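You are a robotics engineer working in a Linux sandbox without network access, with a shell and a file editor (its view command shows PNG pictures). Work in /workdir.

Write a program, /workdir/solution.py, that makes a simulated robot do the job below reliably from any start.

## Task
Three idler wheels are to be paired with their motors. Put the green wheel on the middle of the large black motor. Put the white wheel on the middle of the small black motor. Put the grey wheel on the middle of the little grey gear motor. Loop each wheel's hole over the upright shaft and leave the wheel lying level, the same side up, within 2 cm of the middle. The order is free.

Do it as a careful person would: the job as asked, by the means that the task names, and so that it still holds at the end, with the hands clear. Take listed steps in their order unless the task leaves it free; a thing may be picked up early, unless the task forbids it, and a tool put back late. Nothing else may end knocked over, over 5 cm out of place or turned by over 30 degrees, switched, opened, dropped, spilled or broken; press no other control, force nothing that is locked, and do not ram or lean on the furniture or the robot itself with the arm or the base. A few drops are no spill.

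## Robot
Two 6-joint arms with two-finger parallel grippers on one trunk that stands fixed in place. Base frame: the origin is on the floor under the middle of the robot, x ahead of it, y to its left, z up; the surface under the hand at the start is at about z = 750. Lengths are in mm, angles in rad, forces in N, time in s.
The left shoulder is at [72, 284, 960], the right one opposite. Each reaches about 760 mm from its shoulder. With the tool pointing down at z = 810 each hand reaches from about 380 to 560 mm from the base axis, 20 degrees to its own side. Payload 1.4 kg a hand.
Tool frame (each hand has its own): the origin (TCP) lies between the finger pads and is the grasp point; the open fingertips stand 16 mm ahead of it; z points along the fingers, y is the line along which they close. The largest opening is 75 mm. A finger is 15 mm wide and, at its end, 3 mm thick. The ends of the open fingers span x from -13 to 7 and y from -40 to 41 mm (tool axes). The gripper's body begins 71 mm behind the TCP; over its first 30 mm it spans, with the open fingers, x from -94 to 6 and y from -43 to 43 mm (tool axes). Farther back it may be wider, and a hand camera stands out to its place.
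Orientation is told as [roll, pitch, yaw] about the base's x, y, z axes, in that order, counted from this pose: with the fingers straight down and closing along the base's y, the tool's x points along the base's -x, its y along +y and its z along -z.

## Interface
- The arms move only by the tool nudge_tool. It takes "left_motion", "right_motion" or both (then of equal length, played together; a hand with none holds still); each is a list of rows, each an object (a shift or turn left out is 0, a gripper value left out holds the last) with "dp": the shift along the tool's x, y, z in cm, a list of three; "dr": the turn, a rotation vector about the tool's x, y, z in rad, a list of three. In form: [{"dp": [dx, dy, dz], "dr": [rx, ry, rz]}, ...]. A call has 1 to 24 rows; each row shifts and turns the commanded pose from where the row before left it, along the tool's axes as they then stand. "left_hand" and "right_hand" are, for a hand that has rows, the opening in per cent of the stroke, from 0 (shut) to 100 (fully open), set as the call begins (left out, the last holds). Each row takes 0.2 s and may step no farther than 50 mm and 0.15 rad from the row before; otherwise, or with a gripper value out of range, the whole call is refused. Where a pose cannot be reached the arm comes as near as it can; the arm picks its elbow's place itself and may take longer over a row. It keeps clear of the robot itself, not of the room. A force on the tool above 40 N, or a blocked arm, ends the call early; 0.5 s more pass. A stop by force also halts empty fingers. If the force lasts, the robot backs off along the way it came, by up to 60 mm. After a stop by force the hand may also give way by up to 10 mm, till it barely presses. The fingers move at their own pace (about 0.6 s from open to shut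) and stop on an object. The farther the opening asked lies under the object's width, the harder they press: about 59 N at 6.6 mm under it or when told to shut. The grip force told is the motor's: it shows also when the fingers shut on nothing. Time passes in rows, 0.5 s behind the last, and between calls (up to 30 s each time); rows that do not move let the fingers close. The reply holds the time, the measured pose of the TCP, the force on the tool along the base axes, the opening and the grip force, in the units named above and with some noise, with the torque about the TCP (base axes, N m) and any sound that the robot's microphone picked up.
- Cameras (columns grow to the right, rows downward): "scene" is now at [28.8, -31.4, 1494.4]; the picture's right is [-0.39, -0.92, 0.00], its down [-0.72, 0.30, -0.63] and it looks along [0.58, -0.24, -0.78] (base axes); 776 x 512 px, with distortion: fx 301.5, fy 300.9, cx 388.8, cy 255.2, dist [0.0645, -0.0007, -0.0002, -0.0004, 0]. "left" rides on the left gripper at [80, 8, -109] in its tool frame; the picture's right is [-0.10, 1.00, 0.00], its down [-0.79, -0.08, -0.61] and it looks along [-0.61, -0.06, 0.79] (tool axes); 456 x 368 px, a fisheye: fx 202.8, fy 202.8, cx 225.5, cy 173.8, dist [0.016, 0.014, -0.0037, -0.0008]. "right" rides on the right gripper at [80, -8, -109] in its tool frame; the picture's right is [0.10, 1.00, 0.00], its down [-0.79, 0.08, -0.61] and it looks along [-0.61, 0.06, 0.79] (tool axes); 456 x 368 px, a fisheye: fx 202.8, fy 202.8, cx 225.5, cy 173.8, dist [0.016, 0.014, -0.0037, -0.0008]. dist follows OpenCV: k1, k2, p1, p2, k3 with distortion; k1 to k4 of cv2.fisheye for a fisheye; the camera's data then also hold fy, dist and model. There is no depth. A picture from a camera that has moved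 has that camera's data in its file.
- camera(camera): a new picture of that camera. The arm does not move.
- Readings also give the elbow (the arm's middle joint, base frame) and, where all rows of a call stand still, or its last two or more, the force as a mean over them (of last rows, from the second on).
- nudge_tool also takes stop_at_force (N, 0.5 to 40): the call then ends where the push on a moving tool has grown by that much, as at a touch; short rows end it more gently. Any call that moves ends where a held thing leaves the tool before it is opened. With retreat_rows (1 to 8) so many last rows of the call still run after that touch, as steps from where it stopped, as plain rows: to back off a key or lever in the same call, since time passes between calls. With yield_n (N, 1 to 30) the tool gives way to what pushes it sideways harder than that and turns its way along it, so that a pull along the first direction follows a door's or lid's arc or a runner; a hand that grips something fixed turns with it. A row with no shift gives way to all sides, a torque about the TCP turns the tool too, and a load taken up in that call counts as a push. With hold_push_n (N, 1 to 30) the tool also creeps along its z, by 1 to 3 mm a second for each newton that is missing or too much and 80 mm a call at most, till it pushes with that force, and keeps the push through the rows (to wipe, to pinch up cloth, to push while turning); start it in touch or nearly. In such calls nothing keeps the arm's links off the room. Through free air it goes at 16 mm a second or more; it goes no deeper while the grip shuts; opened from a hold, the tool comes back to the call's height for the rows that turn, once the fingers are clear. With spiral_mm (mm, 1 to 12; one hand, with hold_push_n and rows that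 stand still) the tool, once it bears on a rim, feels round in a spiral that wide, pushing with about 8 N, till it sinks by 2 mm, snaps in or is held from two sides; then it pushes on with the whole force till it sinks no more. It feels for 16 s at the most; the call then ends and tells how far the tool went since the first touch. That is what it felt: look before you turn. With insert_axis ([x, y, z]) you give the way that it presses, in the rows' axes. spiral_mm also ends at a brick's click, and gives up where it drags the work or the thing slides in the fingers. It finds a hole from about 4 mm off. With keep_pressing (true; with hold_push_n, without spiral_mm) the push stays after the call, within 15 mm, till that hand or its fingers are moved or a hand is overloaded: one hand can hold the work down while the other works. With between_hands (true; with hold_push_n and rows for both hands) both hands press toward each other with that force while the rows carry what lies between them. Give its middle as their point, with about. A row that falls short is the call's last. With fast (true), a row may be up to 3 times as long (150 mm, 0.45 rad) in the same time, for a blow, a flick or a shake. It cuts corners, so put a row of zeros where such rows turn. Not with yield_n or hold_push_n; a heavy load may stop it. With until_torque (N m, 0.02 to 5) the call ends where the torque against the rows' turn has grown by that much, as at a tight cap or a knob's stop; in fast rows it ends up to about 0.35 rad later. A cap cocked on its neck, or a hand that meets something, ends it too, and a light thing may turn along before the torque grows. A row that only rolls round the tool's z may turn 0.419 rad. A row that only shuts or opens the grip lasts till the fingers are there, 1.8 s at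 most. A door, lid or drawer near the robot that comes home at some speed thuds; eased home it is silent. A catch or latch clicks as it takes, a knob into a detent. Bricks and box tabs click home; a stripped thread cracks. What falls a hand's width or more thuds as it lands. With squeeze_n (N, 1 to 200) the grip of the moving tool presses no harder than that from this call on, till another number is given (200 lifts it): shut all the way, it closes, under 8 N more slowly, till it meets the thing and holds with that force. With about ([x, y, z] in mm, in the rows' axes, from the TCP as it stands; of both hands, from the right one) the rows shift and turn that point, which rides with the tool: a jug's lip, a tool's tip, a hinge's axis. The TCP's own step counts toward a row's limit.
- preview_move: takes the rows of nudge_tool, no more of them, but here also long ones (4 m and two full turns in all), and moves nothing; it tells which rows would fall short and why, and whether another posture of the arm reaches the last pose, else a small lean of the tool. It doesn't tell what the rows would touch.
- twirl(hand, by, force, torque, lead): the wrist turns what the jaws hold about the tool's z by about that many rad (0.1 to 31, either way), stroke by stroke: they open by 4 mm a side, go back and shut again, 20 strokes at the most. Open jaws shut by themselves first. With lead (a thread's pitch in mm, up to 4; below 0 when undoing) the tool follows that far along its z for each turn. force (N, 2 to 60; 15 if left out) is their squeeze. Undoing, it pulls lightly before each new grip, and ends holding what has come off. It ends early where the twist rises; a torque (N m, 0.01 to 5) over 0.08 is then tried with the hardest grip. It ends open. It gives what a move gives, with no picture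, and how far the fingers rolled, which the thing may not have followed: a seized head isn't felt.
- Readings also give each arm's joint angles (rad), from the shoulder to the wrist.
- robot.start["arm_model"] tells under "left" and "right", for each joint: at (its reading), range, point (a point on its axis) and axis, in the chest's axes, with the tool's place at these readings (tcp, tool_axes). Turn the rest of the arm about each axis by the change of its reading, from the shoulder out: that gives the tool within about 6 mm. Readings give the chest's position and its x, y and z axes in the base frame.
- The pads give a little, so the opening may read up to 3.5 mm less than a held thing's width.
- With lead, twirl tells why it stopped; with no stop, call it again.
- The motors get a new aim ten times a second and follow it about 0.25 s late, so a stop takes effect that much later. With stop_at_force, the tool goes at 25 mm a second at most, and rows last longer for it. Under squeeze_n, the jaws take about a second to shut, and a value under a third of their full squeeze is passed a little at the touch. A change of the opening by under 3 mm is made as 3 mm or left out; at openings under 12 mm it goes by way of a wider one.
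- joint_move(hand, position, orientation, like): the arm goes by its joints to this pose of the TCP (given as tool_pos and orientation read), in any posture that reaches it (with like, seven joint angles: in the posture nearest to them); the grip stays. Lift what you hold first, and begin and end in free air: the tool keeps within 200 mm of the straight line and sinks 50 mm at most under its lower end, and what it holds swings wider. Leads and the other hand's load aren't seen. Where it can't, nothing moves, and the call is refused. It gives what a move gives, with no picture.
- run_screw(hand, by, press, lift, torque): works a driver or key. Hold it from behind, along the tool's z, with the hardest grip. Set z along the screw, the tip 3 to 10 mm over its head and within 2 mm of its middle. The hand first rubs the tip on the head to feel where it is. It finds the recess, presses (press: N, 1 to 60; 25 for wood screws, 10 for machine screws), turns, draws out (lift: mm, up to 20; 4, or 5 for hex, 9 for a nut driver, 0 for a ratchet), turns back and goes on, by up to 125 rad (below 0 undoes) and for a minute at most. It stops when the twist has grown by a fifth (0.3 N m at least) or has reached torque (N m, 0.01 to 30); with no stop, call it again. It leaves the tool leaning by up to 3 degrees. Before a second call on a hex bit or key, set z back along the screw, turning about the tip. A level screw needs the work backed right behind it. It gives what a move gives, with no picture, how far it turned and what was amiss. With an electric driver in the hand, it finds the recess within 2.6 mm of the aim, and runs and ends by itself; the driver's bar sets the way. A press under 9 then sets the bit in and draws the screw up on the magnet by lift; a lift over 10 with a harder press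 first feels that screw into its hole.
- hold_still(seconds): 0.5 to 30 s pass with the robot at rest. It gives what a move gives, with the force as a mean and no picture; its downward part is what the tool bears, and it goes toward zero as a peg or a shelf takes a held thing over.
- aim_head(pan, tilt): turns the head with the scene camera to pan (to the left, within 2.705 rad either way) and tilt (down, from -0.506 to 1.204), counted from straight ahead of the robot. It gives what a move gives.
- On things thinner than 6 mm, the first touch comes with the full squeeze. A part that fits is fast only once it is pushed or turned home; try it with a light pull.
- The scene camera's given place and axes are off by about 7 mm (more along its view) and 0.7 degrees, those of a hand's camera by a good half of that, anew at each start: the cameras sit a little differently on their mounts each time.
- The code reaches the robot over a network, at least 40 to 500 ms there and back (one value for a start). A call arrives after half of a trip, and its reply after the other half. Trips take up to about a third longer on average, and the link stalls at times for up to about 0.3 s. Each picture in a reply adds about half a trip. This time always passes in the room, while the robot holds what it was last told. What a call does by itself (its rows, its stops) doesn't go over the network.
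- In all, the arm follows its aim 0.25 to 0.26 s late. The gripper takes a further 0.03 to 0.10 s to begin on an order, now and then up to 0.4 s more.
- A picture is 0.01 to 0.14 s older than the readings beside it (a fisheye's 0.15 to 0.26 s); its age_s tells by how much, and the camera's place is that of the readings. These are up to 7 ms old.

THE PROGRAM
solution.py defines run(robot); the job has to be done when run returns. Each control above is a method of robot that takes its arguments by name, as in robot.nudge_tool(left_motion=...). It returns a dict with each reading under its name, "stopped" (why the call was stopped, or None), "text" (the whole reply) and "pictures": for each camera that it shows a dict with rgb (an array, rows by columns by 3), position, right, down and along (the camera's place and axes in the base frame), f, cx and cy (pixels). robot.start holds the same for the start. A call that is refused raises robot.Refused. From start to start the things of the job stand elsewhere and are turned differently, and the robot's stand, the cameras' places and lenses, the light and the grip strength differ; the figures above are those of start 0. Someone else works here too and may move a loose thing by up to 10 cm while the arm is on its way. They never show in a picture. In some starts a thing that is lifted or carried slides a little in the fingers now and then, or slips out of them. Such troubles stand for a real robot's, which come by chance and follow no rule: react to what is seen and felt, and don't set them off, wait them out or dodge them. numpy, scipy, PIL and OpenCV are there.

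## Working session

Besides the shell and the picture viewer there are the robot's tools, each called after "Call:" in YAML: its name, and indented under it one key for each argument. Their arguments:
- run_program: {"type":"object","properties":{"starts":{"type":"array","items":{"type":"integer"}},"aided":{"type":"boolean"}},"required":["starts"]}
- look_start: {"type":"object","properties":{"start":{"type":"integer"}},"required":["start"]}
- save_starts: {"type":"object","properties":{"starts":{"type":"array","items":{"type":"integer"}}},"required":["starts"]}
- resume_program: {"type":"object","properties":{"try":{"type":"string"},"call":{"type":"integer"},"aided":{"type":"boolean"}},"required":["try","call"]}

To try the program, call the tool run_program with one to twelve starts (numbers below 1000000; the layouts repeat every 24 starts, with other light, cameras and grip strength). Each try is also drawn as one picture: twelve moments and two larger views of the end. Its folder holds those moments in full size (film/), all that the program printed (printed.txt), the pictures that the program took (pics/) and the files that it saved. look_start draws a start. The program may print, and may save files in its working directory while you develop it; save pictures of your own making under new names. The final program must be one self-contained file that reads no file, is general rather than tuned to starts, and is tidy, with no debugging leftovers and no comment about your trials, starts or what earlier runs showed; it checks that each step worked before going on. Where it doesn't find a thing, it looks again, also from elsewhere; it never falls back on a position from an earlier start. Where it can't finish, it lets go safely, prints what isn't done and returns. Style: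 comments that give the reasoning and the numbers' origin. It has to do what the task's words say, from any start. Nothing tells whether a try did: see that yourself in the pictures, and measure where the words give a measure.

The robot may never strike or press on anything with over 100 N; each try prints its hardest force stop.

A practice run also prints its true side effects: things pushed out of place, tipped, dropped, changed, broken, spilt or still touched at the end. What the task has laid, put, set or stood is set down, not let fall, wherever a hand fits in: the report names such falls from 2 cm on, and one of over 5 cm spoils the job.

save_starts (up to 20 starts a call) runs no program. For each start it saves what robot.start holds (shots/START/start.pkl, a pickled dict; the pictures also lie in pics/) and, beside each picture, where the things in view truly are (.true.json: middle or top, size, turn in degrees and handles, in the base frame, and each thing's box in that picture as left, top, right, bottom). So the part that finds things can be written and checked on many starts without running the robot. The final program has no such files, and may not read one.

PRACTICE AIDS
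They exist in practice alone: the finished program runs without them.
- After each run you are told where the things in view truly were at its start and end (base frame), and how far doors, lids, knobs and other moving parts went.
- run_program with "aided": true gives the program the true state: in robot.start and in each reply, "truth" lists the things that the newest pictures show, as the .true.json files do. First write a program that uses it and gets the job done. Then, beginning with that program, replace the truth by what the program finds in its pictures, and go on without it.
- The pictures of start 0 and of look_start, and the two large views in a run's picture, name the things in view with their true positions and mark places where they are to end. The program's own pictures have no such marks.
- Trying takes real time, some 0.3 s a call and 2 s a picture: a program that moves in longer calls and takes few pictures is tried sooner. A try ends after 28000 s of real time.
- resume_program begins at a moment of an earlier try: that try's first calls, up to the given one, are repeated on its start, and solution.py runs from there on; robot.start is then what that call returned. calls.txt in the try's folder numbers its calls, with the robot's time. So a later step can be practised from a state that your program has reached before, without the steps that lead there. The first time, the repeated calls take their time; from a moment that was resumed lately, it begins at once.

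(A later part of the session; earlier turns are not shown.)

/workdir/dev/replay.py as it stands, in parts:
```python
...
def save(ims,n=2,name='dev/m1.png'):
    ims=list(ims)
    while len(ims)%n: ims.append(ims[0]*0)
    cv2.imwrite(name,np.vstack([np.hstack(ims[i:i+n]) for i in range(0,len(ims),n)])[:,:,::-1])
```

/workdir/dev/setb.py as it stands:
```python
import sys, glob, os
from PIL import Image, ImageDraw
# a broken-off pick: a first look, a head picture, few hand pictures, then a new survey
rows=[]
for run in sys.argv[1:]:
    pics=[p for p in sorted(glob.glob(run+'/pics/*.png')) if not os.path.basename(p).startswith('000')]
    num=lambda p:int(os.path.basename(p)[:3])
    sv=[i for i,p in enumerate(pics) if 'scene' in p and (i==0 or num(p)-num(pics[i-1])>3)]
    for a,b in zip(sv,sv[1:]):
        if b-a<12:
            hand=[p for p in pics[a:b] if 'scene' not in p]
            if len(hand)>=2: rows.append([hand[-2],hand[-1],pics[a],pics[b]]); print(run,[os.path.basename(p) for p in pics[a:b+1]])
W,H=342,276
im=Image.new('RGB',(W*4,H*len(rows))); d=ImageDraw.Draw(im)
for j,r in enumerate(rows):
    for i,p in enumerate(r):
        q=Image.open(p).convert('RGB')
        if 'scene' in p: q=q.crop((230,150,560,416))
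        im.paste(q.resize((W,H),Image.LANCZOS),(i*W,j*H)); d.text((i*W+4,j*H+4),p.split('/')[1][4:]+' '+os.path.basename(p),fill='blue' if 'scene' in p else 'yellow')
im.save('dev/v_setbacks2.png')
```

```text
truly, at the start (base frame, mm): green idler wheel middle [569.0, -238.0, 756.0], turned 32.0 degrees; large stepper motor middle [378.0, -320.0, 775.0], turned 38.0 degrees; white idler wheel middle [396.0, 16.0, 756.0], turned 157.0 degrees; small stepper motor marked x middle [561.0, -49.0, 770.0], turned -83.0 degrees; grey idler wheel middle [408.0, 118.0, 756.0], turned -30.0 degrees; small gear motor middle [551.0, 68.0, 763.0], turned 22.0 degrees; large stepper motor shaft middle [374.0, -323.0, 809.0], turned to 0.0 degrees (shut 0.0, open 360.0); boom signal wire middle [535.0, -333.0, 980.0]; yellow motor strap middle [348.0, -254.0, 752.0], turned 63.0 degrees; brown prototype board middle [350.0, -178.0, 752.0], turned 59.0 degrees; boom servo wire middle [547.0, -338.0, 966.0]; black cable clip middle [334.0, -120.0, 755.0], turned 63.0 degrees; boom forearm middle [517.0, -408.0, 1056.0], turned to 0.0 degrees (shut 0.0, open 25.0); boom upper link middle [512.0, -439.0, 987.0], turned to -0.0 degrees (shut 0.0, open 20.0); boom video cable middle [581.0, -344.0, 980.0]; boom turntable middle [557.0, -349.0, 852.0], turned to -0.0 degrees (shut 0.0, open 20.0)
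truly, at the end (base frame, mm): green idler wheel middle [376.0, -322.0, 807.0], turned 92.0 degrees; large stepper motor middle [378.0, -320.0, 775.0], turned 38.0 degrees; white idler wheel middle [560.0, -44.0, 796.0], turned 128.0 degrees; small stepper motor marked x middle [561.0, -49.0, 770.0], turned -83.0 degrees; grey idler wheel middle [551.0, 69.0, 779.0], turned -28.0 degrees; small gear motor middle [551.0, 68.0, 763.0], turned 22.0 degrees; large stepper motor shaft middle [374.0, -323.0, 809.0], turned to -0.0 degrees (shut 0.0, open 360.0); tight bore of the green idler wheel middle [376.0, -322.0, 809.0], slid to 0.0 (shut 0.0, open 5.0); water bottle middle [310.0, -700.0, 854.0], turned 90.0 degrees; boom upper link middle [512.0, -439.0, 987.0], turned to -0.0 degrees (shut 0.0, open 20.0); boom forearm middle [517.0, -408.0, 1056.0], turned to 0.0 degrees (shut 0.0, open 25.0); yellow motor strap middle [348.0, -254.0, 752.0], turned 63.0 degrees; boom signal wire middle [535.0, -333.0, 980.0]; boom servo wire middle [547.0, -338.0, 966.0]; brown prototype board middle [350.0, -178.0, 752.0], turned 59.0 degrees; boom turntable middle [557.0, -349.0, 852.0], turned to -0.0 degrees (shut 0.0, open 20.0)
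truly, parts that move: large stepper motor shaft turns from 0 (shut) to 360 (open) degrees: 0 at the start, 0 to 0 on the way, -0 at the end; boom forearm turns from 0 (shut) to 25 (open) degrees: 0 at the start, 0 to 0 on the way, 0 at the end; boom upper link turns from 0 (shut) to 20 (open) degrees: -0 at the start, -0 to -0 on the way, -0 at the end; boom turntable turns from 0 (shut) to 20 (open) degrees: -0 at the start, -0 to -0 on the way, -0 at the end; gear motor shaft turns from 0 (shut) to 360 (open) degrees: 0 at the start, 0 to 0 on the way, -0 at the end; tight bore of the grey idler wheel slides from 0 (shut) to 5 (open) mm: 0 at the start, 0 to 0 on the way, 0 at the end; tight bore of the white idler wheel slides from 0 (shut) to 5 (open) mm: 0 at the start, 0 to 0 on the way, 0 at the end; shaft of the small stepper motor marked x turns from 0 (shut) to 360 (open) degrees: -0 at the start, -0 to -0 on the way, -0 at the end
The grey wheel lies on the gear motor.
The white wheel lies on the small motor.
The green wheel lies on the large motor.

start 240: the program ran to its end; ended at 232 s after 180 calls; force stops 0; side effects: none; picture: runs/027_start240/film.png
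truly, at the start (base frame, mm): green idler wheel middle [578.0, -292.0, 756.0], turned 134.0 degrees; large stepper motor middle [343.0, -439.0, 775.0], turned -86.0 degrees; white idler wheel middle [455.0, -235.0, 756.0], turned -161.0 degrees; small stepper motor marked x middle [655.0, -190.0, 770.0], turned -94.0 degrees; grey idler wheel middle [456.0, -127.0, 756.0], turned 88.0 degrees; small gear motor middle [618.0, 26.0, 763.0], turned 99.0 degrees; large stepper motor shaft middle [343.0, -435.0, 809.0], turned to 0.0 degrees (shut 0.0, open 360.0); yellow motor strap middle [348.0, -343.0, 752.0], turned 63.0 degrees; brown prototype board middle [350.0, -267.0, 752.0], turned 59.0 degrees; black cable clip middle [334.0, -209.0, 755.0], turned 63.0 degrees; boom signal wire middle [535.0, -383.0, 980.0]; boom servo wire middle [547.0, -388.0, 966.0]; boom upper link middle [512.0, -489.0, 987.0], turned to -0.0 degrees (shut 0.0, open 20.0); boom forearm middle [517.0, -458.0, 1056.0], turned to 0.0 degrees (shut 0.0, open 25.0); boom turntable middle [557.0, -399.0, 852.0], turned to -0.0 degrees (shut 0.0, open 20.0); boom video cable middle [581.0, -394.0, 980.0]
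truly, at the end (base frame, mm): green idler wheel middle [343.0, -435.0, 807.0], turned 165.0 degrees; large stepper motor middle [343.0, -439.0, 775.0], turned -86.0 degrees; white idler wheel middle [659.0, -185.0, 796.0], turned -162.0 degrees; small stepper motor marked x middle [655.0, -190.0, 770.0], turned -94.0 degrees; grey idler wheel middle [616.0, 26.0, 779.0], turned 125.0 degrees; small gear motor middle [618.0, 26.0, 763.0], turned 99.0 degrees; large stepper motor shaft middle [343.0, -435.0, 809.0], turned to 0.0 degrees (shut 0.0, open 360.0); yellow motor strap middle [348.0, -343.0, 752.0], turned 63.0 degrees; boom upper link middle [512.0, -489.0, 987.0], turned to -0.0 degrees (shut 0.0, open 20.0); boom forearm middle [517.0, -458.0, 1056.0], turned to 0.0 degrees (shut 0.0, open 25.0); water bottle middle [310.0, -750.0, 854.0], turned 90.0 degrees; brown prototype board middle [350.0, -267.0, 752.0], turned 59.0 degrees; boom signal wire middle [535.0, -383.0, 980.0]; boom servo wire middle [547.0, -388.0, 966.0]; black cable clip middle [334.0, -209.0, 755.0], turned 63.0 degrees; boom turntable middle [557.0, -399.0, 852.0], turned to -0.0 degrees (shut 0.0, open 20.0)
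truly, parts that move: large stepper motor shaft turns from 0 (shut) to 360 (open) degrees: 0 at the start, 0 to 0 on the way, 0 at the end; boom upper link turns from 0 (shut) to 20 (open) degrees: -0 at the start, -0 to -0 on the way, -0 at the end; boom forearm turns from 0 (shut) to 25 (open) degrees: 0 at the start, 0 to 0 on the way, 0 at the end; boom turntable turns from 0 (shut) to 20 (open) degrees: -0 at the start, -0 to -0 on the way, -0 at the end; lens focus ring turns from 0 (shut) to 120 (open) degrees: 0 at the start, 0 to 0 on the way, 0 at the end; tight bore of the grey idler wheel slides from 0 (shut) to 5 (open) mm: 0 at the start, 0 to 0 on the way, 0 at the end; gear motor shaft turns from 0 (shut) to 360 (open) degrees: 0 at the start, 0 to 0 on the way, 0 at the end; tight bore of the white idler wheel slides from 0 (shut) to 5 (open) mm: 0 at the start, 0 to 0 on the way, 0 at the end
The grey wheel lies on the gear motor.
The white wheel lies on the small motor.
The green wheel lies on the large motor.

start 241: the program ran to its end; ended at 215 s after 175 calls; force stops 0; side effects: none; picture: runs/027_start241/film.png
truly, at the start (base frame, mm): green idler wheel middle [576.0, -126.0, 756.0], turned -7.0 degrees; large stepper motor middle [325.0, 47.0, 775.0], turned 91.0 degrees; white idler wheel middle [467.0, 89.0, 756.0], turned 73.0 degrees; small stepper motor marked x middle [575.0, -48.0, 770.0], turned 46.0 degrees; grey idler wheel middle [522.0, 275.0, 756.0], turned 162.0 degrees; small gear motor middle [673.0, 133.0, 763.0], turned 83.0 degrees; bottle cap middle [360.0, -700.0, 966.0], turned 90.0 degrees; boom upper link middle [562.0, -439.0, 987.0], turned to -0.0 degrees (shut 0.0, open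 20.0); large stepper motor shaft middle [325.0, 43.0, 809.0], turned to 0.0 degrees (shut 0.0, open 360.0); water bottle middle [360.0, -700.0, 854.0], turned 90.0 degrees; tight bore of the white idler wheel middle [467.0, 89.0, 758.0], slid to 0.0 (shut 0.0, open 5.0); black cable clip middle [384.0, 58.0, 755.0], turned 63.0 degrees; boom forearm middle [567.0, -408.0, 1056.0], turned to 0.0 degrees (shut 0.0, open 25.0); boom signal wire middle [585.0, -333.0, 980.0]; red link wire middle [617.0, -492.0, 822.0]; boom servo wire middle [597.0, -338.0, 966.0]
truly, at the end (base frame, mm): green idler wheel middle [325.0, 42.0, 807.0], turned 13.0 degrees; large stepper motor middle [325.0, 47.0, 775.0], turned 91.0 degrees; white idler wheel middle [570.0, -50.0, 796.0], turned 66.0 degrees; small stepper motor marked x middle [575.0, -48.0, 770.0], turned 46.0 degrees; grey idler wheel middle [671.0, 133.0, 779.0], turned 149.0 degrees; small gear motor middle [673.0, 133.0, 763.0], turned 83.0 degrees; bottle cap middle [360.0, -700.0, 966.0], turned 90.0 degrees; water bottle middle [360.0, -700.0, 854.0], turned 90.0 degrees; boom upper link middle [562.0, -439.0, 987.0], turned to -0.0 degrees (shut 0.0, open 20.0); boom forearm middle [567.0, -408.0, 1056.0], turned to 0.0 degrees (shut 0.0, open 25.0); boom signal wire middle [585.0, -333.0, 980.0]; boom servo wire middle [597.0, -338.0, 966.0]; boom turntable middle [607.0, -349.0, 852.0], turned to -0.0 degrees (shut 0.0, open 20.0); red link wire middle [617.0, -492.0, 822.0]; black base cable middle [598.0, -435.0, 781.0]
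truly, parts that move: boom upper link turns from 0 (shut) to 20 (open) degrees: -0 at the start, -0 to -0 on the way, -0 at the end; large stepper motor shaft turns from 0 (shut) to 360 (open) degrees: 0 at the start, 0 to 0 on the way, 0 at the end; tight bore of the white idler wheel slides from 0 (shut) to 5 (open) mm: 0 at the start, 0 to 0 on the way, 0 at the end; boom forearm turns from 0 (shut) to 25 (open) degrees: 0 at the start, 0 to 0 on the way, 0 at the end; boom turntable turns from 0 (shut) to 20 (open) degrees: -0 at the start, -0 to -0 on the way, -0 at the end; tight bore of the grey idler wheel slides from 0 (shut) to 5 (open) mm: 0 at the start, 0 to 0 on the way, 0 at the end; gear motor shaft turns from 0 (shut) to 360 (open) degrees: 0 at the start, 0 to 0 on the way, -0 at the end; shaft of the small stepper motor marked x turns from 0 (shut) to 360 (open) degrees: 0 at the start, 0 to 0 on the way, -0 at the end
The white wheel lies on the small motor.
The green wheel lies on the large motor.
The grey wheel lies on the gear motor.

start 242: the program ran to its end; ended at 222 s after 185 calls; force stops 0; side effects: none; picture: runs/027_start242/film.png
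truly, at the start (base frame, mm): green idler wheel middle [456.0, -265.0, 756.0], turned -8.0 degrees; large stepper motor middle [367.0, -276.0, 775.0], turned 164.0 degrees; white idler wheel middle [408.0, -85.0, 756.0], turned -11.0 degrees; small stepper motor marked x middle [585.0, -86.0, 770.0], turned -155.0 degrees; grey idler wheel middle [421.0, 163.0, 756.0], turned 171.0 degrees; small gear motor middle [520.0, 108.0, 763.0], turned -27.0 degrees; large stepper motor shaft middle [371.0, -277.0, 809.0], turned to 0.0 degrees (shut 0.0, open 360.0); yellow motor strap middle [348.0, -206.0, 752.0], turned 63.0 degrees; brown prototype board middle [350.0, -130.0, 752.0], turned 59.0 degrees; black cable clip middle [334.0, -72.0, 755.0], turned 63.0 degrees; boom signal wire middle [535.0, -333.0, 980.0]; boom servo wire middle [547.0, -338.0, 966.0]; boom turntable middle [557.0, -349.0, 852.0], turned to -0.0 degrees (shut 0.0, open 20.0); boom video cable middle [581.0, -344.0, 980.0]; gear motor shaft middle [521.0, 110.0, 783.0], turned to 0.0 degrees (shut 0.0, open 360.0); boom forearm middle [517.0, -408.0, 1056.0], turned to 0.0 degrees (shut 0.0, open 25.0)
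truly, at the end (base frame, mm): green idler wheel middle [370.0, -277.0, 807.0], turned 21.0 degrees; large stepper motor middle [367.0, -276.0, 775.0], turned 164.0 degrees; white idler wheel middle [590.0, -83.0, 796.0], turned -21.0 degrees; small stepper motor marked x middle [585.0, -86.0, 770.0], turned -155.0 degrees; grey idler wheel middle [521.0, 110.0, 779.0], turned 168.0 degrees; small gear motor middle [520.0, 108.0, 763.0], turned -27.0 degrees; water bottle middle [310.0, -700.0, 854.0], turned 90.0 degrees; tight bore of the green idler wheel middle [370.0, -277.0, 809.0], slid to 0.0 (shut 0.0, open 5.0); large stepper motor shaft middle [371.0, -277.0, 809.0], turned to 0.0 degrees (shut 0.0, open 360.0); boom upper link middle [512.0, -439.0, 987.0], turned to -0.0 degrees (shut 0.0, open 20.0); boom forearm middle [517.0, -408.0, 1056.0], turned to 0.0 degrees (shut 0.0, open 25.0); boom signal wire middle [535.0, -333.0, 980.0]; boom servo wire middle [547.0, -338.0, 966.0]; yellow motor strap middle [348.0, -206.0, 752.0], turned 63.0 degrees; boom turntable middle [557.0, -349.0, 852.0], turned to -0.0 degrees (shut 0.0, open 20.0); red link wire middle [567.0, -492.0, 822.0]
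truly, parts that move: large stepper motor shaft turns from 0 (shut) to 360 (open) degrees: 0 at the start, 0 to 0 on the way, 0 at the end; boom turntable turns from 0 (shut) to 20 (open) degrees: -0 at the start, -0 to -0 on the way, -0 at the end; gear motor shaft turns from 0 (shut) to 360 (open) degrees: 0 at the start, 0 to 0 on the way, -0 at the end; boom forearm turns from 0 (shut) to 25 (open) degrees: 0 at the start, 0 to 0 on the way, 0 at the end; boom upper link turns from 0 (shut) to 20 (open) degrees: -0 at the start, -0 to -0 on the way, -0 at the end; tight bore of the grey idler wheel slides from 0 (shut) to 5 (open) mm: 0 at the start, 0 to 0 on the way, 0 at the end; tight bore of the white idler wheel slides from 0 (shut) to 5 (open) mm: 0 at the start, 0 to 0 on the way, 0 at the end; shaft of the small stepper motor marked x turns from 0 (shut) to 360 (open) degrees: -0 at the start, -0 to -0 on the way, 0 at the end
The grey wheel lies on the gear motor.
The white wheel lies on the small motor.
The green wheel lies on the large motor.

start 243: the program ran to its end; ended at 230 s after 181 calls; force stops 0; side effects: none; picture: runs/027_start243/film.png
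truly, at the start (base frame, mm): green idler wheel middle [617.0, 306.0, 756.0], turned 21.0 degrees; large stepper motor middle [567.0, 135.0, 775.0], turned 23.0 degrees; white idler wheel middle [402.0, 416.0, 756.0], turned 23.0 degrees; small stepper motor marked x middle [539.0, 400.0, 770.0], turned -30.0 degrees; grey idler wheel middle [242.0, 369.0, 756.0], turned 5.0 degrees; small gear motor middle [489.0, 535.0, 763.0], turned -81.0 degrees; tight bore of the grey idler wheel middle [242.0, 369.0, 758.0], slid to 0.0 (shut 0.0, open 5.0); black cable clip middle [386.0, 228.0, 755.0], turned 108.0 degrees; brown prototype board middle [438.0, 198.0, 752.0], turned 104.0 degrees; gear motor shaft middle [490.0, 535.0, 783.0], turned to 0.0 degrees (shut 0.0, open 360.0); yellow motor strap middle [491.0, 143.0, 752.0], turned 108.0 degrees; lens focus ring middle [706.0, 385.0, 1041.0], turned to 0.0 degrees (shut 0.0, open 120.0); camera head middle [712.0, 339.0, 1034.0], turned to 0.0 degrees (shut 0.0, open 40.0); boom signal wire middle [684.0, 213.0, 980.0]; boom servo wire middle [697.0, 218.0, 966.0]
truly, at the end (base frame, mm): green idler wheel middle [562.0, 134.0, 807.0], turned 17.0 degrees; large stepper motor middle [567.0, 135.0, 775.0], turned 23.0 degrees; white idler wheel middle [536.0, 403.0, 796.0], turned 16.0 degrees; small stepper motor marked x middle [539.0, 400.0, 770.0], turned -30.0 degrees; grey idler wheel middle [494.0, 538.0, 779.0], turned -45.0 degrees; small gear motor middle [491.0, 537.0, 763.0], turned -79.0 degrees; gear motor shaft middle [493.0, 538.0, 783.0], turned to 0.0 degrees (shut 0.0, open 360.0); tight bore of the grey idler wheel middle [494.0, 538.0, 782.0], slid to 0.0 (shut 0.0, open 5.0); black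 cable clip middle [386.0, 228.0, 755.0], turned 108.0 degrees; shaft of the small stepper motor marked x middle [535.0, 402.0, 800.0], turned to 0.0 degrees (shut 0.0, open 360.0); tight bore of the white idler wheel middle [536.0, 403.0, 798.0], slid to 0.0 (shut 0.0, open 5.0); brown prototype board middle [438.0, 198.0, 752.0], turned 104.0 degrees
truly, parts that move: tight bore of the grey idler wheel slides from 0 (shut) to 5 (open) mm: 0 at the start, 0 to 0 on the way, 0 at the end; gear motor shaft turns from 0 (shut) to 360 (open) degrees: 0 at the start, 0 to 0 on the way, 0 at the end; lens focus ring turns from 0 (shut) to 120 (open) degrees: 0 at the start, 0 to 0 on the way, 0 at the end; camera head turns from 0 (shut) to 40 (open) degrees: 0 at the start, 0 to 0 on the way, 0 at the end; press lever turns from 0 (shut) to 125 (open) degrees: -0 at the start, -0 to -0 on the way, -0 at the end; press ram slides from 0 (shut) to 34 (open) mm: 0 at the start, 0 to 0 on the way, 0 at the end; tight bore of the white idler wheel slides from 0 (shut) to 5 (open) mm: 0 at the start, 0 to 0 on the way, 0 at the end; large stepper motor shaft turns from 0 (shut) to 360 (open) degrees: 0 at the start, 0 to 0 on the way, 0 at the end
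The white wheel lies on the small motor.
The green wheel lies on the large motor.
The grey wheel lies on the gear motor.

start 244: the program ran to its end; ended at 257 s after 207 calls; force stops 0; side effects: none; picture: runs/027_start244/film.png
truly, at the start (base frame, mm): green idler wheel middle [622.0, -296.0, 756.0], turned -91.0 degrees; large stepper motor middle [377.0, -355.0, 775.0], turned -36.0 degrees; white idler wheel middle [407.0, -88.0, 756.0], turned -67.0 degrees; small stepper motor marked x middle [611.0, -185.0, 770.0], turned 28.0 degrees; grey idler wheel middle [580.0, 77.0, 756.0], turned -152.0 degrees; small gear motor middle [674.0, -1.0, 763.0], turned 15.0 degrees; large stepper motor shaft middle [373.0, -352.0, 809.0], turned to 0.0 degrees (shut 0.0, open 360.0); brown prototype board middle [450.0, -245.0, 752.0], turned 59.0 degrees; black cable clip middle [434.0, -187.0, 755.0], turned 63.0 degrees; yellow motor strap middle [448.0, -321.0, 752.0], turned 63.0 degrees; boom signal wire middle [635.0, -383.0, 980.0]; boom servo wire middle [647.0, -388.0, 966.0]; boom forearm middle [617.0, -458.0, 1056.0], turned to 0.0 degrees (shut 0.0, open 25.0); boom upper link middle [612.0, -489.0, 987.0], turned to -0.0 degrees (shut 0.0, open 20.0); boom video cable middle [681.0, -394.0, 980.0]; boom turntable middle [657.0, -399.0, 852.0], turned to -0.0 degrees (shut 0.0, open 20.0)
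truly, at the end (base frame, mm): green idler wheel middle [373.0, -353.0, 807.0], turned -59.0 degrees; large stepper motor middle [377.0, -355.0, 775.0], turned -36.0 degrees; white idler wheel middle [606.0, -186.0, 796.0], turned -109.0 degrees; small stepper motor marked x middle [611.0, -185.0, 770.0], turned 28.0 degrees; grey idler wheel middle [678.0, 2.0, 779.0], turned -162.0 degrees; small gear motor middle [678.0, 0.0, 763.0], turned 15.0 degrees; tight bore of the green idler wheel middle [373.0, -353.0, 809.0], slid to 0.0 (shut 0.0, open 5.0); large stepper motor shaft middle [373.0, -352.0, 809.0], turned to 0.0 degrees (shut 0.0, open 360.0); bottle cap middle [410.0, -750.0, 966.0], turned 90.0 degrees; yellow motor strap middle [448.0, -321.0, 752.0], turned 63.0 degrees; water bottle middle [410.0, -750.0, 854.0], turned 90.0 degrees; brown prototype board middle [450.0, -245.0, 752.0], turned 59.0 degrees; boom upper link middle [612.0, -489.0, 987.0], turned to -0.0 degrees (shut 0.0, open 20.0); boom forearm middle [617.0, -458.0, 1056.0], turned to 0.0 degrees (shut 0.0, open 25.0); black cable clip middle [434.0, -187.0, 755.0], turned 63.0 degrees; boom signal wire middle [635.0, -383.0, 980.0]
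truly, parts that move: large stepper motor shaft turns from 0 (shut) to 360 (open) degrees: 0 at the start, 0 to 0 on the way, 0 at the end; boom forearm turns from 0 (shut) to 25 (open) degrees: 0 at the start, 0 to 0 on the way, 0 at the end; boom upper link turns from 0 (shut) to 20 (open) degrees: -0 at the start, -0 to -0 on the way, -0 at the end; boom turntable turns from 0 (shut) to 20 (open) degrees: -0 at the start, -0 to -0 on the way, -0 at the end; tight bore of the white idler wheel slides from 0 (shut) to 5 (open) mm: 0 at the start, 0 to 0 on the way, 0 at the end; shaft of the small stepper motor marked x turns from 0 (shut) to 360 (open) degrees: -0 at the start, -0 to -0 on the way, -0 at the end; tight bore of the green idler wheel slides from 0 (shut) to 5 (open) mm: 0 at the start, 0 to 0 on the way, 0 at the end; gear motor shaft turns from 0 (shut) to 360 (open) degrees: 0 at the start, 0 to 0 on the way, -0 at the end
Setback: the white wheel is not where it just was.
The white wheel lies on the small motor.
The green wheel lies on the large motor.
The grey wheel lies on the gear motor.

start 245: the program ran to its end; ended at 448 s after 423 calls; force stops 0; side effects: none; picture: runs/027_start245/film.png
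truly, at the start (base frame, mm): green idler wheel middle [482.0, -32.0, 756.0], turned -23.0 degrees; large stepper motor middle [329.0, 45.0, 775.0], turned -20.0 degrees; white idler wheel middle [515.0, 207.0, 756.0], turned 137.0 degrees; small stepper motor marked x middle [607.0, 219.0, 770.0], turned 52.0 degrees; grey idler wheel middle [512.0, 480.0, 756.0], turned 127.0 degrees; small gear motor middle [598.0, 296.0, 763.0], turned 90.0 degrees; black cable clip middle [384.0, 143.0, 755.0], turned 63.0 degrees; boom upper link middle [562.0, -439.0, 987.0], turned to -0.0 degrees (shut 0.0, open 20.0); boom signal wire middle [585.0, -333.0, 980.0]; boom forearm middle [567.0, -408.0, 1056.0], turned to 0.0 degrees (shut 0.0, open 25.0); boom servo wire middle [597.0, -338.0, 966.0]; gear motor shaft middle [596.0, 296.0, 783.0], turned to 0.0 degrees (shut 0.0, open 360.0); brown prototype board middle [400.0, 85.0, 752.0], turned 59.0 degrees; boom turntable middle [607.0, -349.0, 852.0], turned to -0.0 degrees (shut 0.0, open 20.0); large stepper motor shaft middle [325.0, 46.0, 809.0], turned to 0.0 degrees (shut 0.0, open 360.0); short grey cable middle [605.0, -410.0, 812.0]
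truly, at the end (base frame, mm): green idler wheel middle [325.0, 46.0, 807.0], turned 12.0 degrees; large stepper motor middle [329.0, 45.0, 775.0], turned -20.0 degrees; white idler wheel middle [605.0, 215.0, 796.0], turned 109.0 degrees; small stepper motor marked x middle [607.0, 219.0, 770.0], turned 52.0 degrees; grey idler wheel middle [607.0, 294.0, 779.0], turned 133.0 degrees; small gear motor middle [610.0, 295.0, 763.0], turned 89.0 degrees; water bottle middle [360.0, -700.0, 854.0], turned 90.0 degrees; boom upper link middle [562.0, -439.0, 987.0], turned to -0.0 degrees (shut 0.0, open 20.0); boom forearm middle [567.0, -408.0, 1056.0], turned to 0.0 degrees (shut 0.0, open 25.0); boom signal wire middle [585.0, -333.0, 980.0]; boom servo wire middle [597.0, -338.0, 966.0]; black cable clip middle [384.0, 143.0, 755.0], turned 63.0 degrees; boom turntable middle [607.0, -349.0, 852.0], turned to -0.0 degrees (shut 0.0, open 20.0); boom video cable middle [631.0, -344.0, 980.0]; black base cable middle [598.0, -435.0, 781.0]; red link wire middle [617.0, -492.0, 822.0]
truly, parts that move: boom upper link turns from 0 (shut) to 20 (open) degrees: -0 at the start, -0 to -0 on the way, -0 at the end; boom forearm turns from 0 (shut) to 25 (open) degrees: 0 at the start, 0 to 0 on the way, 0 at the end; gear motor shaft turns from 0 (shut) to 360 (open) degrees: 0 at the start, 0 to 0 on the way, -0 at the end; boom turntable turns from 0 (shut) to 20 (open) degrees: -0 at the start, -0 to -0 on the way, -0 at the end; large stepper motor shaft turns from 0 (shut) to 360 (open) degrees: 0 at the start, 0 to 0 on the way, -0 at the end; tight bore of the grey idler wheel slides from 0 (shut) to 5 (open) mm: 0 at the start, 0 to 0 on the way, 0 at the end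; tight bore of the white idler wheel slides from 0 (shut) to 5 (open) mm: 0 at the start, 0 to 0 on the way, 0 at the end; shaft of the small stepper motor marked x turns from 0 (shut) to 360 (open) degrees: 0 at the start, 0 to 0 on the way, 0 at the end
Setback: the white wheel is not where it just was.
The white wheel lies on the small motor.
The green wheel lies on the large motor.
Setback: the grey wheel did not go over the shaft.
The grey wheel lies on the gear motor.

start 246: the program ran to its end; ended at 273 s after 187 calls; force stops 0; side effects: none; picture: runs/027_start246/film.png
truly, at the start (base frame, mm): green idler wheel middle [606.0, -287.0, 756.0], turned -89.0 degrees; large stepper motor middle [434.0, -339.0, 775.0], turned 110.0 degrees; white idler wheel middle [421.0, -17.0, 756.0], turned -70.0 degrees; small stepper motor marked x middle [674.0, -32.0, 770.0], turned -107.0 degrees; grey idler wheel middle [401.0, 117.0, 756.0], turned -25.0 degrees; small gear motor middle [553.0, -111.0, 763.0], turned 180.0 degrees; bottle cap middle [360.0, -750.0, 966.0], turned 90.0 degrees; black cable clip middle [384.0, -134.0, 755.0], turned 63.0 degrees; water bottle middle [360.0, -750.0, 854.0], turned 90.0 degrees; large stepper motor shaft middle [436.0, -343.0, 809.0], turned to 0.0 degrees (shut 0.0, open 360.0); boom upper link middle [562.0, -489.0, 987.0], turned to -0.0 degrees (shut 0.0, open 20.0); brown prototype board middle [400.0, -192.0, 752.0], turned 59.0 degrees; boom forearm middle [567.0, -458.0, 1056.0], turned to 0.0 degrees (shut 0.0, open 25.0); gear motor shaft middle [553.0, -113.0, 783.0], turned to 0.0 degrees (shut 0.0, open 360.0); yellow motor strap middle [398.0, -268.0, 752.0], turned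 63.0 degrees; boom signal wire middle [585.0, -383.0, 980.0]
truly, at the end (base frame, mm): green idler wheel middle [436.0, -342.0, 807.0], turned -54.0 degrees; large stepper motor middle [434.0, -339.0, 775.0], turned 110.0 degrees; white idler wheel middle [679.0, -28.0, 796.0], turned -114.0 degrees; small stepper motor marked x middle [674.0, -32.0, 770.0], turned -107.0 degrees; grey idler wheel middle [553.0, -114.0, 779.0], turned -63.0 degrees; small gear motor middle [553.0, -111.0, 763.0], turned 180.0 degrees; large stepper motor shaft middle [436.0, -343.0, 809.0], turned to 0.0 degrees (shut 0.0, open 360.0); tight bore of the green idler wheel middle [436.0, -342.0, 809.0], slid to 0.0 (shut 0.0, open 5.0); water bottle middle [360.0, -750.0, 854.0], turned 90.0 degrees; boom upper link middle [562.0, -489.0, 987.0], turned to -0.0 degrees (shut 0.0, open 20.0); yellow motor strap middle [398.0, -268.0, 752.0], turned 63.0 degrees; boom forearm middle [567.0, -458.0, 1056.0], turned to 0.0 degrees (shut 0.0, open 25.0); boom signal wire middle [585.0, -383.0, 980.0]; boom servo wire middle [597.0, -388.0, 966.0]; brown prototype board middle [400.0, -192.0, 752.0], turned 59.0 degrees; boom turntable middle [607.0, -399.0, 852.0], turned to -0.0 degrees (shut 0.0, open 20.0)
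truly, parts that move: large stepper motor shaft turns from 0 (shut) to 360 (open) degrees: 0 at the start, 0 to 0 on the way, 0 at the end; boom upper link turns from 0 (shut) to 20 (open) degrees: -0 at the start, -0 to -0 on the way, -0 at the end; boom forearm turns from 0 (shut) to 25 (open) degrees: 0 at the start, 0 to 0 on the way, 0 at the end; gear motor shaft turns from 0 (shut) to 360 (open) degrees: 0 at the start, 0 to 0 on the way, 0 at the end; boom turntable turns from 0 (shut) to 20 (open) degrees: -0 at the start, -0 to -0 on the way, -0 at the end; tight bore of the grey idler wheel slides from 0 (shut) to 5 (open) mm: 0 at the start, 0 to 0 on the way, 0 at the end; tight bore of the white idler wheel slides from 0 (shut) to 5 (open) mm: 0 at the start, 0 to 0 on the way, 0 at the end; shaft of the small stepper motor marked x turns from 0 (shut) to 360 (open) degrees: -0 at the start, -0 to -0 on the way, -0 at the end
Setback: the grey wheel is not where it just was.
The grey wheel lies on the gear motor.
The white wheel lies on the small motor.
The green wheel lies on the large motor.

start 247: the program ran to its end; ended at 295 s after 176 calls; force stops 0; side effects: none; picture: runs/027_start247/film.png
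truly, at the start (base frame, mm): green idler wheel middle [481.0, -287.0, 756.0], turned -110.0 degrees; large stepper motor middle [278.0, -400.0, 775.0], turned -52.0 degrees; white idler wheel middle [443.0, -157.0, 756.0], turned 156.0 degrees; small stepper motor marked x middle [560.0, -119.0, 770.0], turned 44.0 degrees; grey idler wheel middle [379.0, 77.0, 756.0], turned -142.0 degrees; small gear motor middle [514.0, -28.0, 763.0], turned 95.0 degrees; large stepper motor shaft middle [275.0, -396.0, 809.0], turned to 0.0 degrees (shut 0.0, open 360.0); black cable clip middle [334.0, -230.0, 755.0], turned 63.0 degrees; brown prototype board middle [350.0, -288.0, 752.0], turned 59.0 degrees; boom signal wire middle [535.0, -383.0, 980.0]; yellow motor strap middle [348.0, -364.0, 752.0], turned 63.0 degrees; boom servo wire middle [547.0, -388.0, 966.0]; tight bore of the white idler wheel middle [443.0, -157.0, 758.0], slid to 0.0 (shut 0.0, open 5.0); boom forearm middle [517.0, -458.0, 1056.0], turned to 0.0 degrees (shut 0.0, open 25.0); boom upper link middle [512.0, -489.0, 987.0], turned to -0.0 degrees (shut 0.0, open 20.0); boom video cable middle [581.0, -394.0, 980.0]
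truly, at the end (base frame, mm): green idler wheel middle [274.0, -395.0, 807.0], turned -165.0 degrees; large stepper motor middle [278.0, -400.0, 775.0], turned -52.0 degrees; white idler wheel middle [558.0, -123.0, 796.0], turned 155.0 degrees; small stepper motor marked x middle [560.0, -119.0, 770.0], turned 44.0 degrees; grey idler wheel middle [512.0, -29.0, 779.0], turned -142.0 degrees; small gear motor middle [513.0, -28.0, 763.0], turned 95.0 degrees; tight bore of the green idler wheel middle [274.0, -395.0, 809.0], slid to 0.0 (shut 0.0, open 5.0); large stepper motor shaft middle [275.0, -396.0, 809.0], turned to -0.0 degrees (shut 0.0, open 360.0); yellow motor strap middle [348.0, -364.0, 752.0], turned 63.0 degrees; bottle cap middle [310.0, -750.0, 966.0], turned 90.0 degrees; boom upper link middle [512.0, -489.0, 987.0], turned to -0.0 degrees (shut 0.0, open 20.0); boom forearm middle [517.0, -458.0, 1056.0], turned to 0.0 degrees (shut 0.0, open 25.0); water bottle middle [310.0, -750.0, 854.0], turned 90.0 degrees; brown prototype board middle [350.0, -288.0, 752.0], turned 59.0 degrees; boom signal wire middle [535.0, -383.0, 980.0]; boom servo wire middle [547.0, -388.0, 966.0]
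truly, parts that move: large stepper motor shaft turns from 0 (shut) to 360 (open) degrees: 0 at the start, 0 to 0 on the way, -0 at the end; tight bore of the white idler wheel slides from 0 (shut) to 5 (open) mm: 0 at the start, 0 to 0 on the way, 0 at the end; boom forearm turns from 0 (shut) to 25 (open) degrees: 0 at the start, 0 to 0 on the way, 0 at the end; boom upper link turns from 0 (shut) to 20 (open) degrees: -0 at the start, -0 to -0 on the way, -0 at the end; boom turntable turns from 0 (shut) to 20 (open) degrees: -0 at the start, -0 to -0 on the way, -0 at the end; gear motor shaft turns from 0 (shut) to 360 (open) degrees: 0 at the start, 0 to 0 on the way, 0 at the end; tight bore of the grey idler wheel slides from 0 (shut) to 5 (open) mm: 0 at the start, 0 to 0 on the way, 0 at the end; tight bore of the green idler wheel slides from 0 (shut) to 5 (open) mm: 0 at the start, 0 to 0 on the way, 0 at the end
The white wheel lies on the small motor.
The grey wheel lies on the gear motor.
The green wheel lies on the large motor.
```

```bash
cd /workdir && python3 dev/setb.py runs/027*; ls runs/027_start245/pics | grep png | sed 's/.png//; s/_left/l/; s/_right/r/; s/_scene/S/' | tr '\n' ' '; cat dev/mk.sh; cat src/z_dev.py; cat dev/thr2.py; grep -n TRACE src/*.py | cut -c1-220
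```

```text
runs/027_start236 ['142_scene.png', '148_right.png', '149_scene.png', '151_right.png', '160_scene.png']
runs/027_start244 ['007_scene.png', '014_right.png', '015_scene.png', '017_right.png', '020_right.png', '031_scene.png']
runs/027_start245 ['006_scene.png', '013_left.png', '014_scene.png', '016_left.png', '030_scene.png']
runs/027_start246 ['007_scene.png', '014_right.png', '015_scene.png', '018_right.png', '031_scene.png']
000l 000r 000S 006S 013l 014S 016l 030S 037l 038S 040l 043l 045l 047l 050l 058l 059S 061l 064l 066l 068l 070l 073l 075l 077l 079l 082l 086l 095S 101r 102S 104r 106r 109r 111r 113r 121r 122S 124r 126r 128r 131r 133r 135r 137r 139r 141r 146r 155S 160l 161S 163l 165l 167l 169l 172l 180l 181S 183l 185l 187l 189l 191l 193l 196l 198l 200l 202l 204l 206l 209l 211l 214l 216l 218l 220l 222l 224l 226l 228l 230l 232l 235l 237l 240l 242l 244l 246l 248l 250l 253l 255l 257l 259l 261l 263l 266l 268l 270l 273l 275l 277l 279l 281l 283l 285l 287l 289l 291l 293l 295l 298l 300l 302l 304l 306l 309l 311l 313l 315l 318l 320l 322l 324l 326l 328l 330l 332l 353S 358l 359S 361l 363l 365l 367l 369l 377l 378S 380l 382l 384l 386l 388l 390l 392l 394l 396l 398l 400l 402l 404l 407l 410l 412l 414l 416l 418l 420l 422l 424l 426l 428l 430l 432l 434l 436l 439l 441l 443l 445l 447l 451l 460S #!/bin/bash
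cd /workdir; cat src/a_see.py src/b_arm.py src/c_plan.py src/d_job.py $1 src/z_dev.py > solution.py; python3 -c "import ast;ast.parse(open('solution.py').read())"


# ---- development wrapper
import pickle, traceback
LOG = []
def TRACE(**k):
    LOG.append(('trace', k, {}))
    with open('trace.txt', 'a') as f:
        f.write(f'{len(LOG)} ' + ' '.join(f'{n}={v if isinstance(v, str) else np.round(v, 2)}' for n, v in k.items()) + '\n')
_print = print
def print(*a):
    _print(*a); TRACE(say=' '.join(map(str, a)))
class Spy:
    def __init__(s, r): s._r = r; s.start = r.start; s.Refused = r.Refused; LOG.append(('start', {}, r.start))
    def __getattr__(s, n):
        def f(**k):
            r = getattr(s._r, n)(**k); LOG.append((n, k, r)); return r
        return f
_run = run
def run(robot):
    try: _run(Spy(robot))
    except Exception: _print(traceback.format_exc()[-900:])
    finally: pickle.dump(LOG, open('log.pkl', 'wb'))
import sys; sys.path.insert(0,'dev')
from ana import *
run=sys.argv[1]; a,b=int(sys.argv[2]),int(sys.argv[3]); log=load(run); prev=None
for i,(n,k,r) in enumerate(log):
    if n=='nudge_tool':
        side='left' if 'left_motion' in k else 'right'; m=i
    if n=='trace' and 'grip' in k: g=k
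    if n=='trace' and 'over' in k and a<=i<=b:
        r=log[m][2]
        j=np.array(r[side+'_joint angles']); R=Rotation.from_euler('xyz',r[side+'_orientation']).as_matrix()@TOOL_DOWN
        hd=np.arctan2(-R[0,1],R[1,1]); cmd=sum(np.array(x.get('dp',[0,0,0]))*10 for x in log[m][1][side+'_motion']); cmd=(R@cmd)@turn(hd*UP)
        dj='' if prev is None else ' dj'+''.join(f'{x:4.0f}' for x in (j-prev)[[0,1,3,4,5]]*1000); prev=j
        print(f"{i} c{cmd[0]:5.1f}{cmd[1]:5.1f}{cmd[2]:5.1f} > ov{k['over']:5.1f} as{k['aside'][0]:5.1f}{k['aside'][1]:5.1f} pr{k['pressed']:4.1f}{dj} g{np.round(g['grip'],1)}")
src/d_job.py:169:            TRACE(pick=[ahead, aside, above])
src/d_job.py:200:        TRACE(grip=self.grip.t, up=self.grip.up * 100, gap=arm.gap)
src/d_job.py:244:        TRACE(spare=spare)
src/d_job.py:266:            TRACE(aim=length(aim), over=to_tip, left=to_seat, aside=(aside - aim) @ turn(stance.heading * UP), pressed=pressed)
src/d_job.py:334:        TRACE(lying=lying.t, tilt=angle_between(lying.up, UP))
src/d_job.py:381:        TRACE(wheel=wheel.name, arm=pick.arm.side, pitch=pick.pitch, turns=[s.heading - s.arm.bearing(s.place) for s in (pick, put or pick)], tilt=put.tilt if put else -1, cost=[pick.cost, (put or pick).
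src/z_dev.py:6:def TRACE(**k):
src/z_dev.py:12:    _print(*a); TRACE(say=' '.join(map(str, a)))
```

View /workdir/dev/v_setbacks2.png

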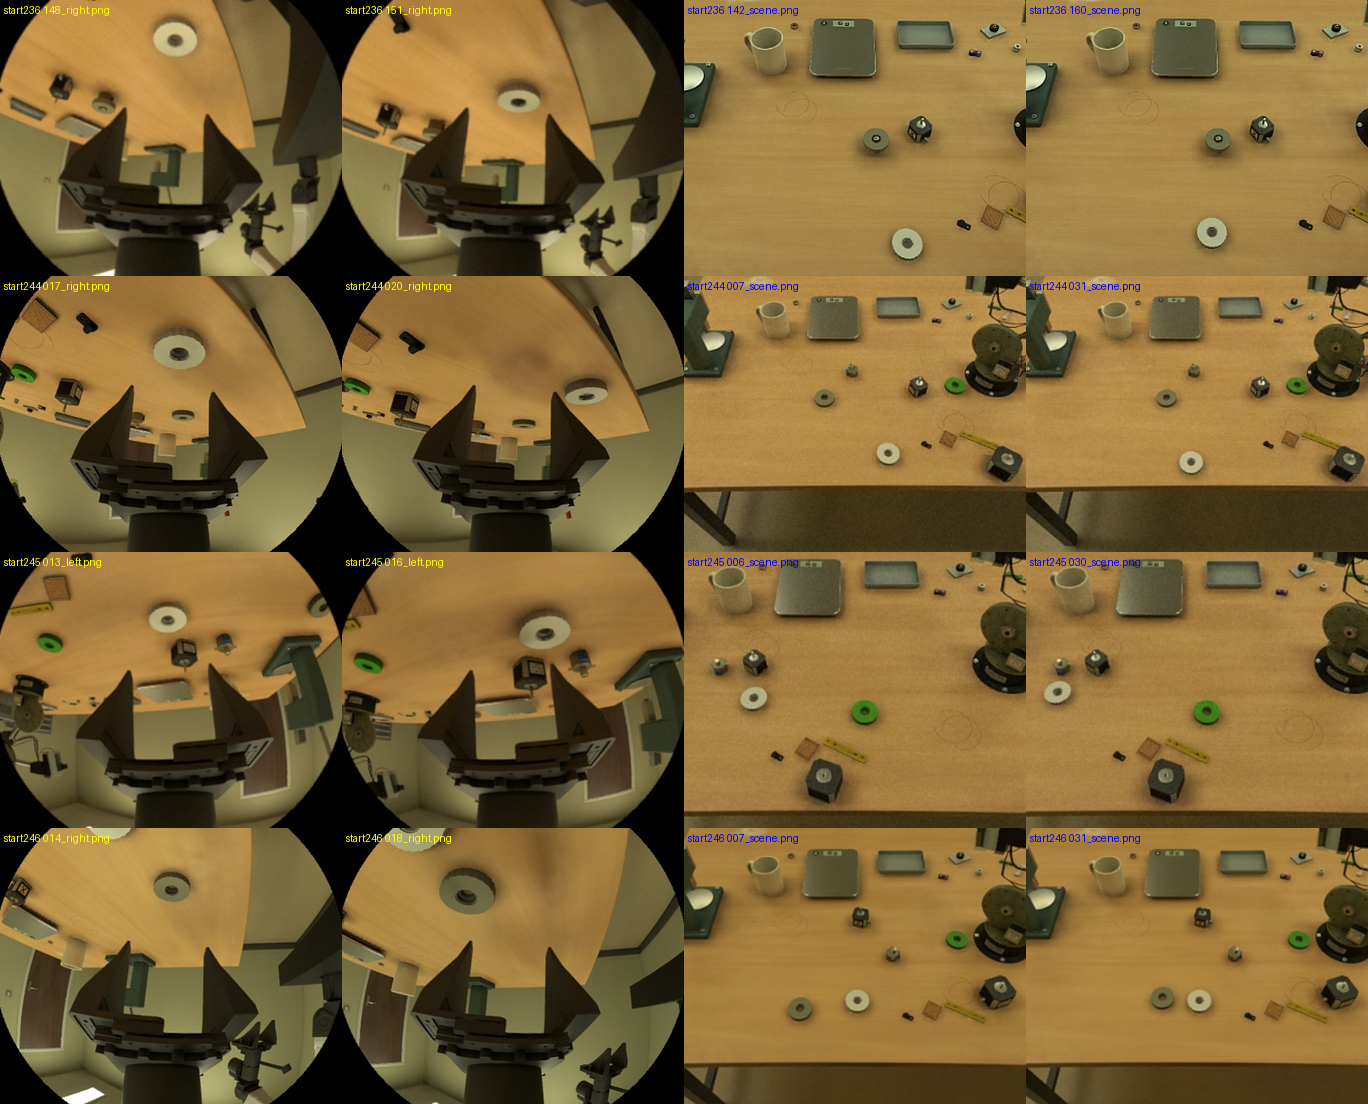

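```bash
cd /workdir && bash dev/mk.sh && wc -l solution.py && python3 - <<'E'
from PIL import Image, ImageDraw
L=['183','196','202','204','206','228','230','232','257','259','261','293','295','330','332','447']
W,H=340,300
im=Image.new('RGB',(W*4,H*4)); d=ImageDraw.Draw(im)
for i,n in enumerate(L):
    q=Image.open(f'runs/027_start245/pics/{n}_left.png').convert('RGB').crop((140,70,310,220)).resize((W,H),Image.LANCZOS)
    im.paste(q,(i%4*W,i//4*H)); d.text((i%4*W+3,i//4*H+3),n,fill='blue')
im.save('dev/v_245.png')
E
```

```text
1375 solution.py
```

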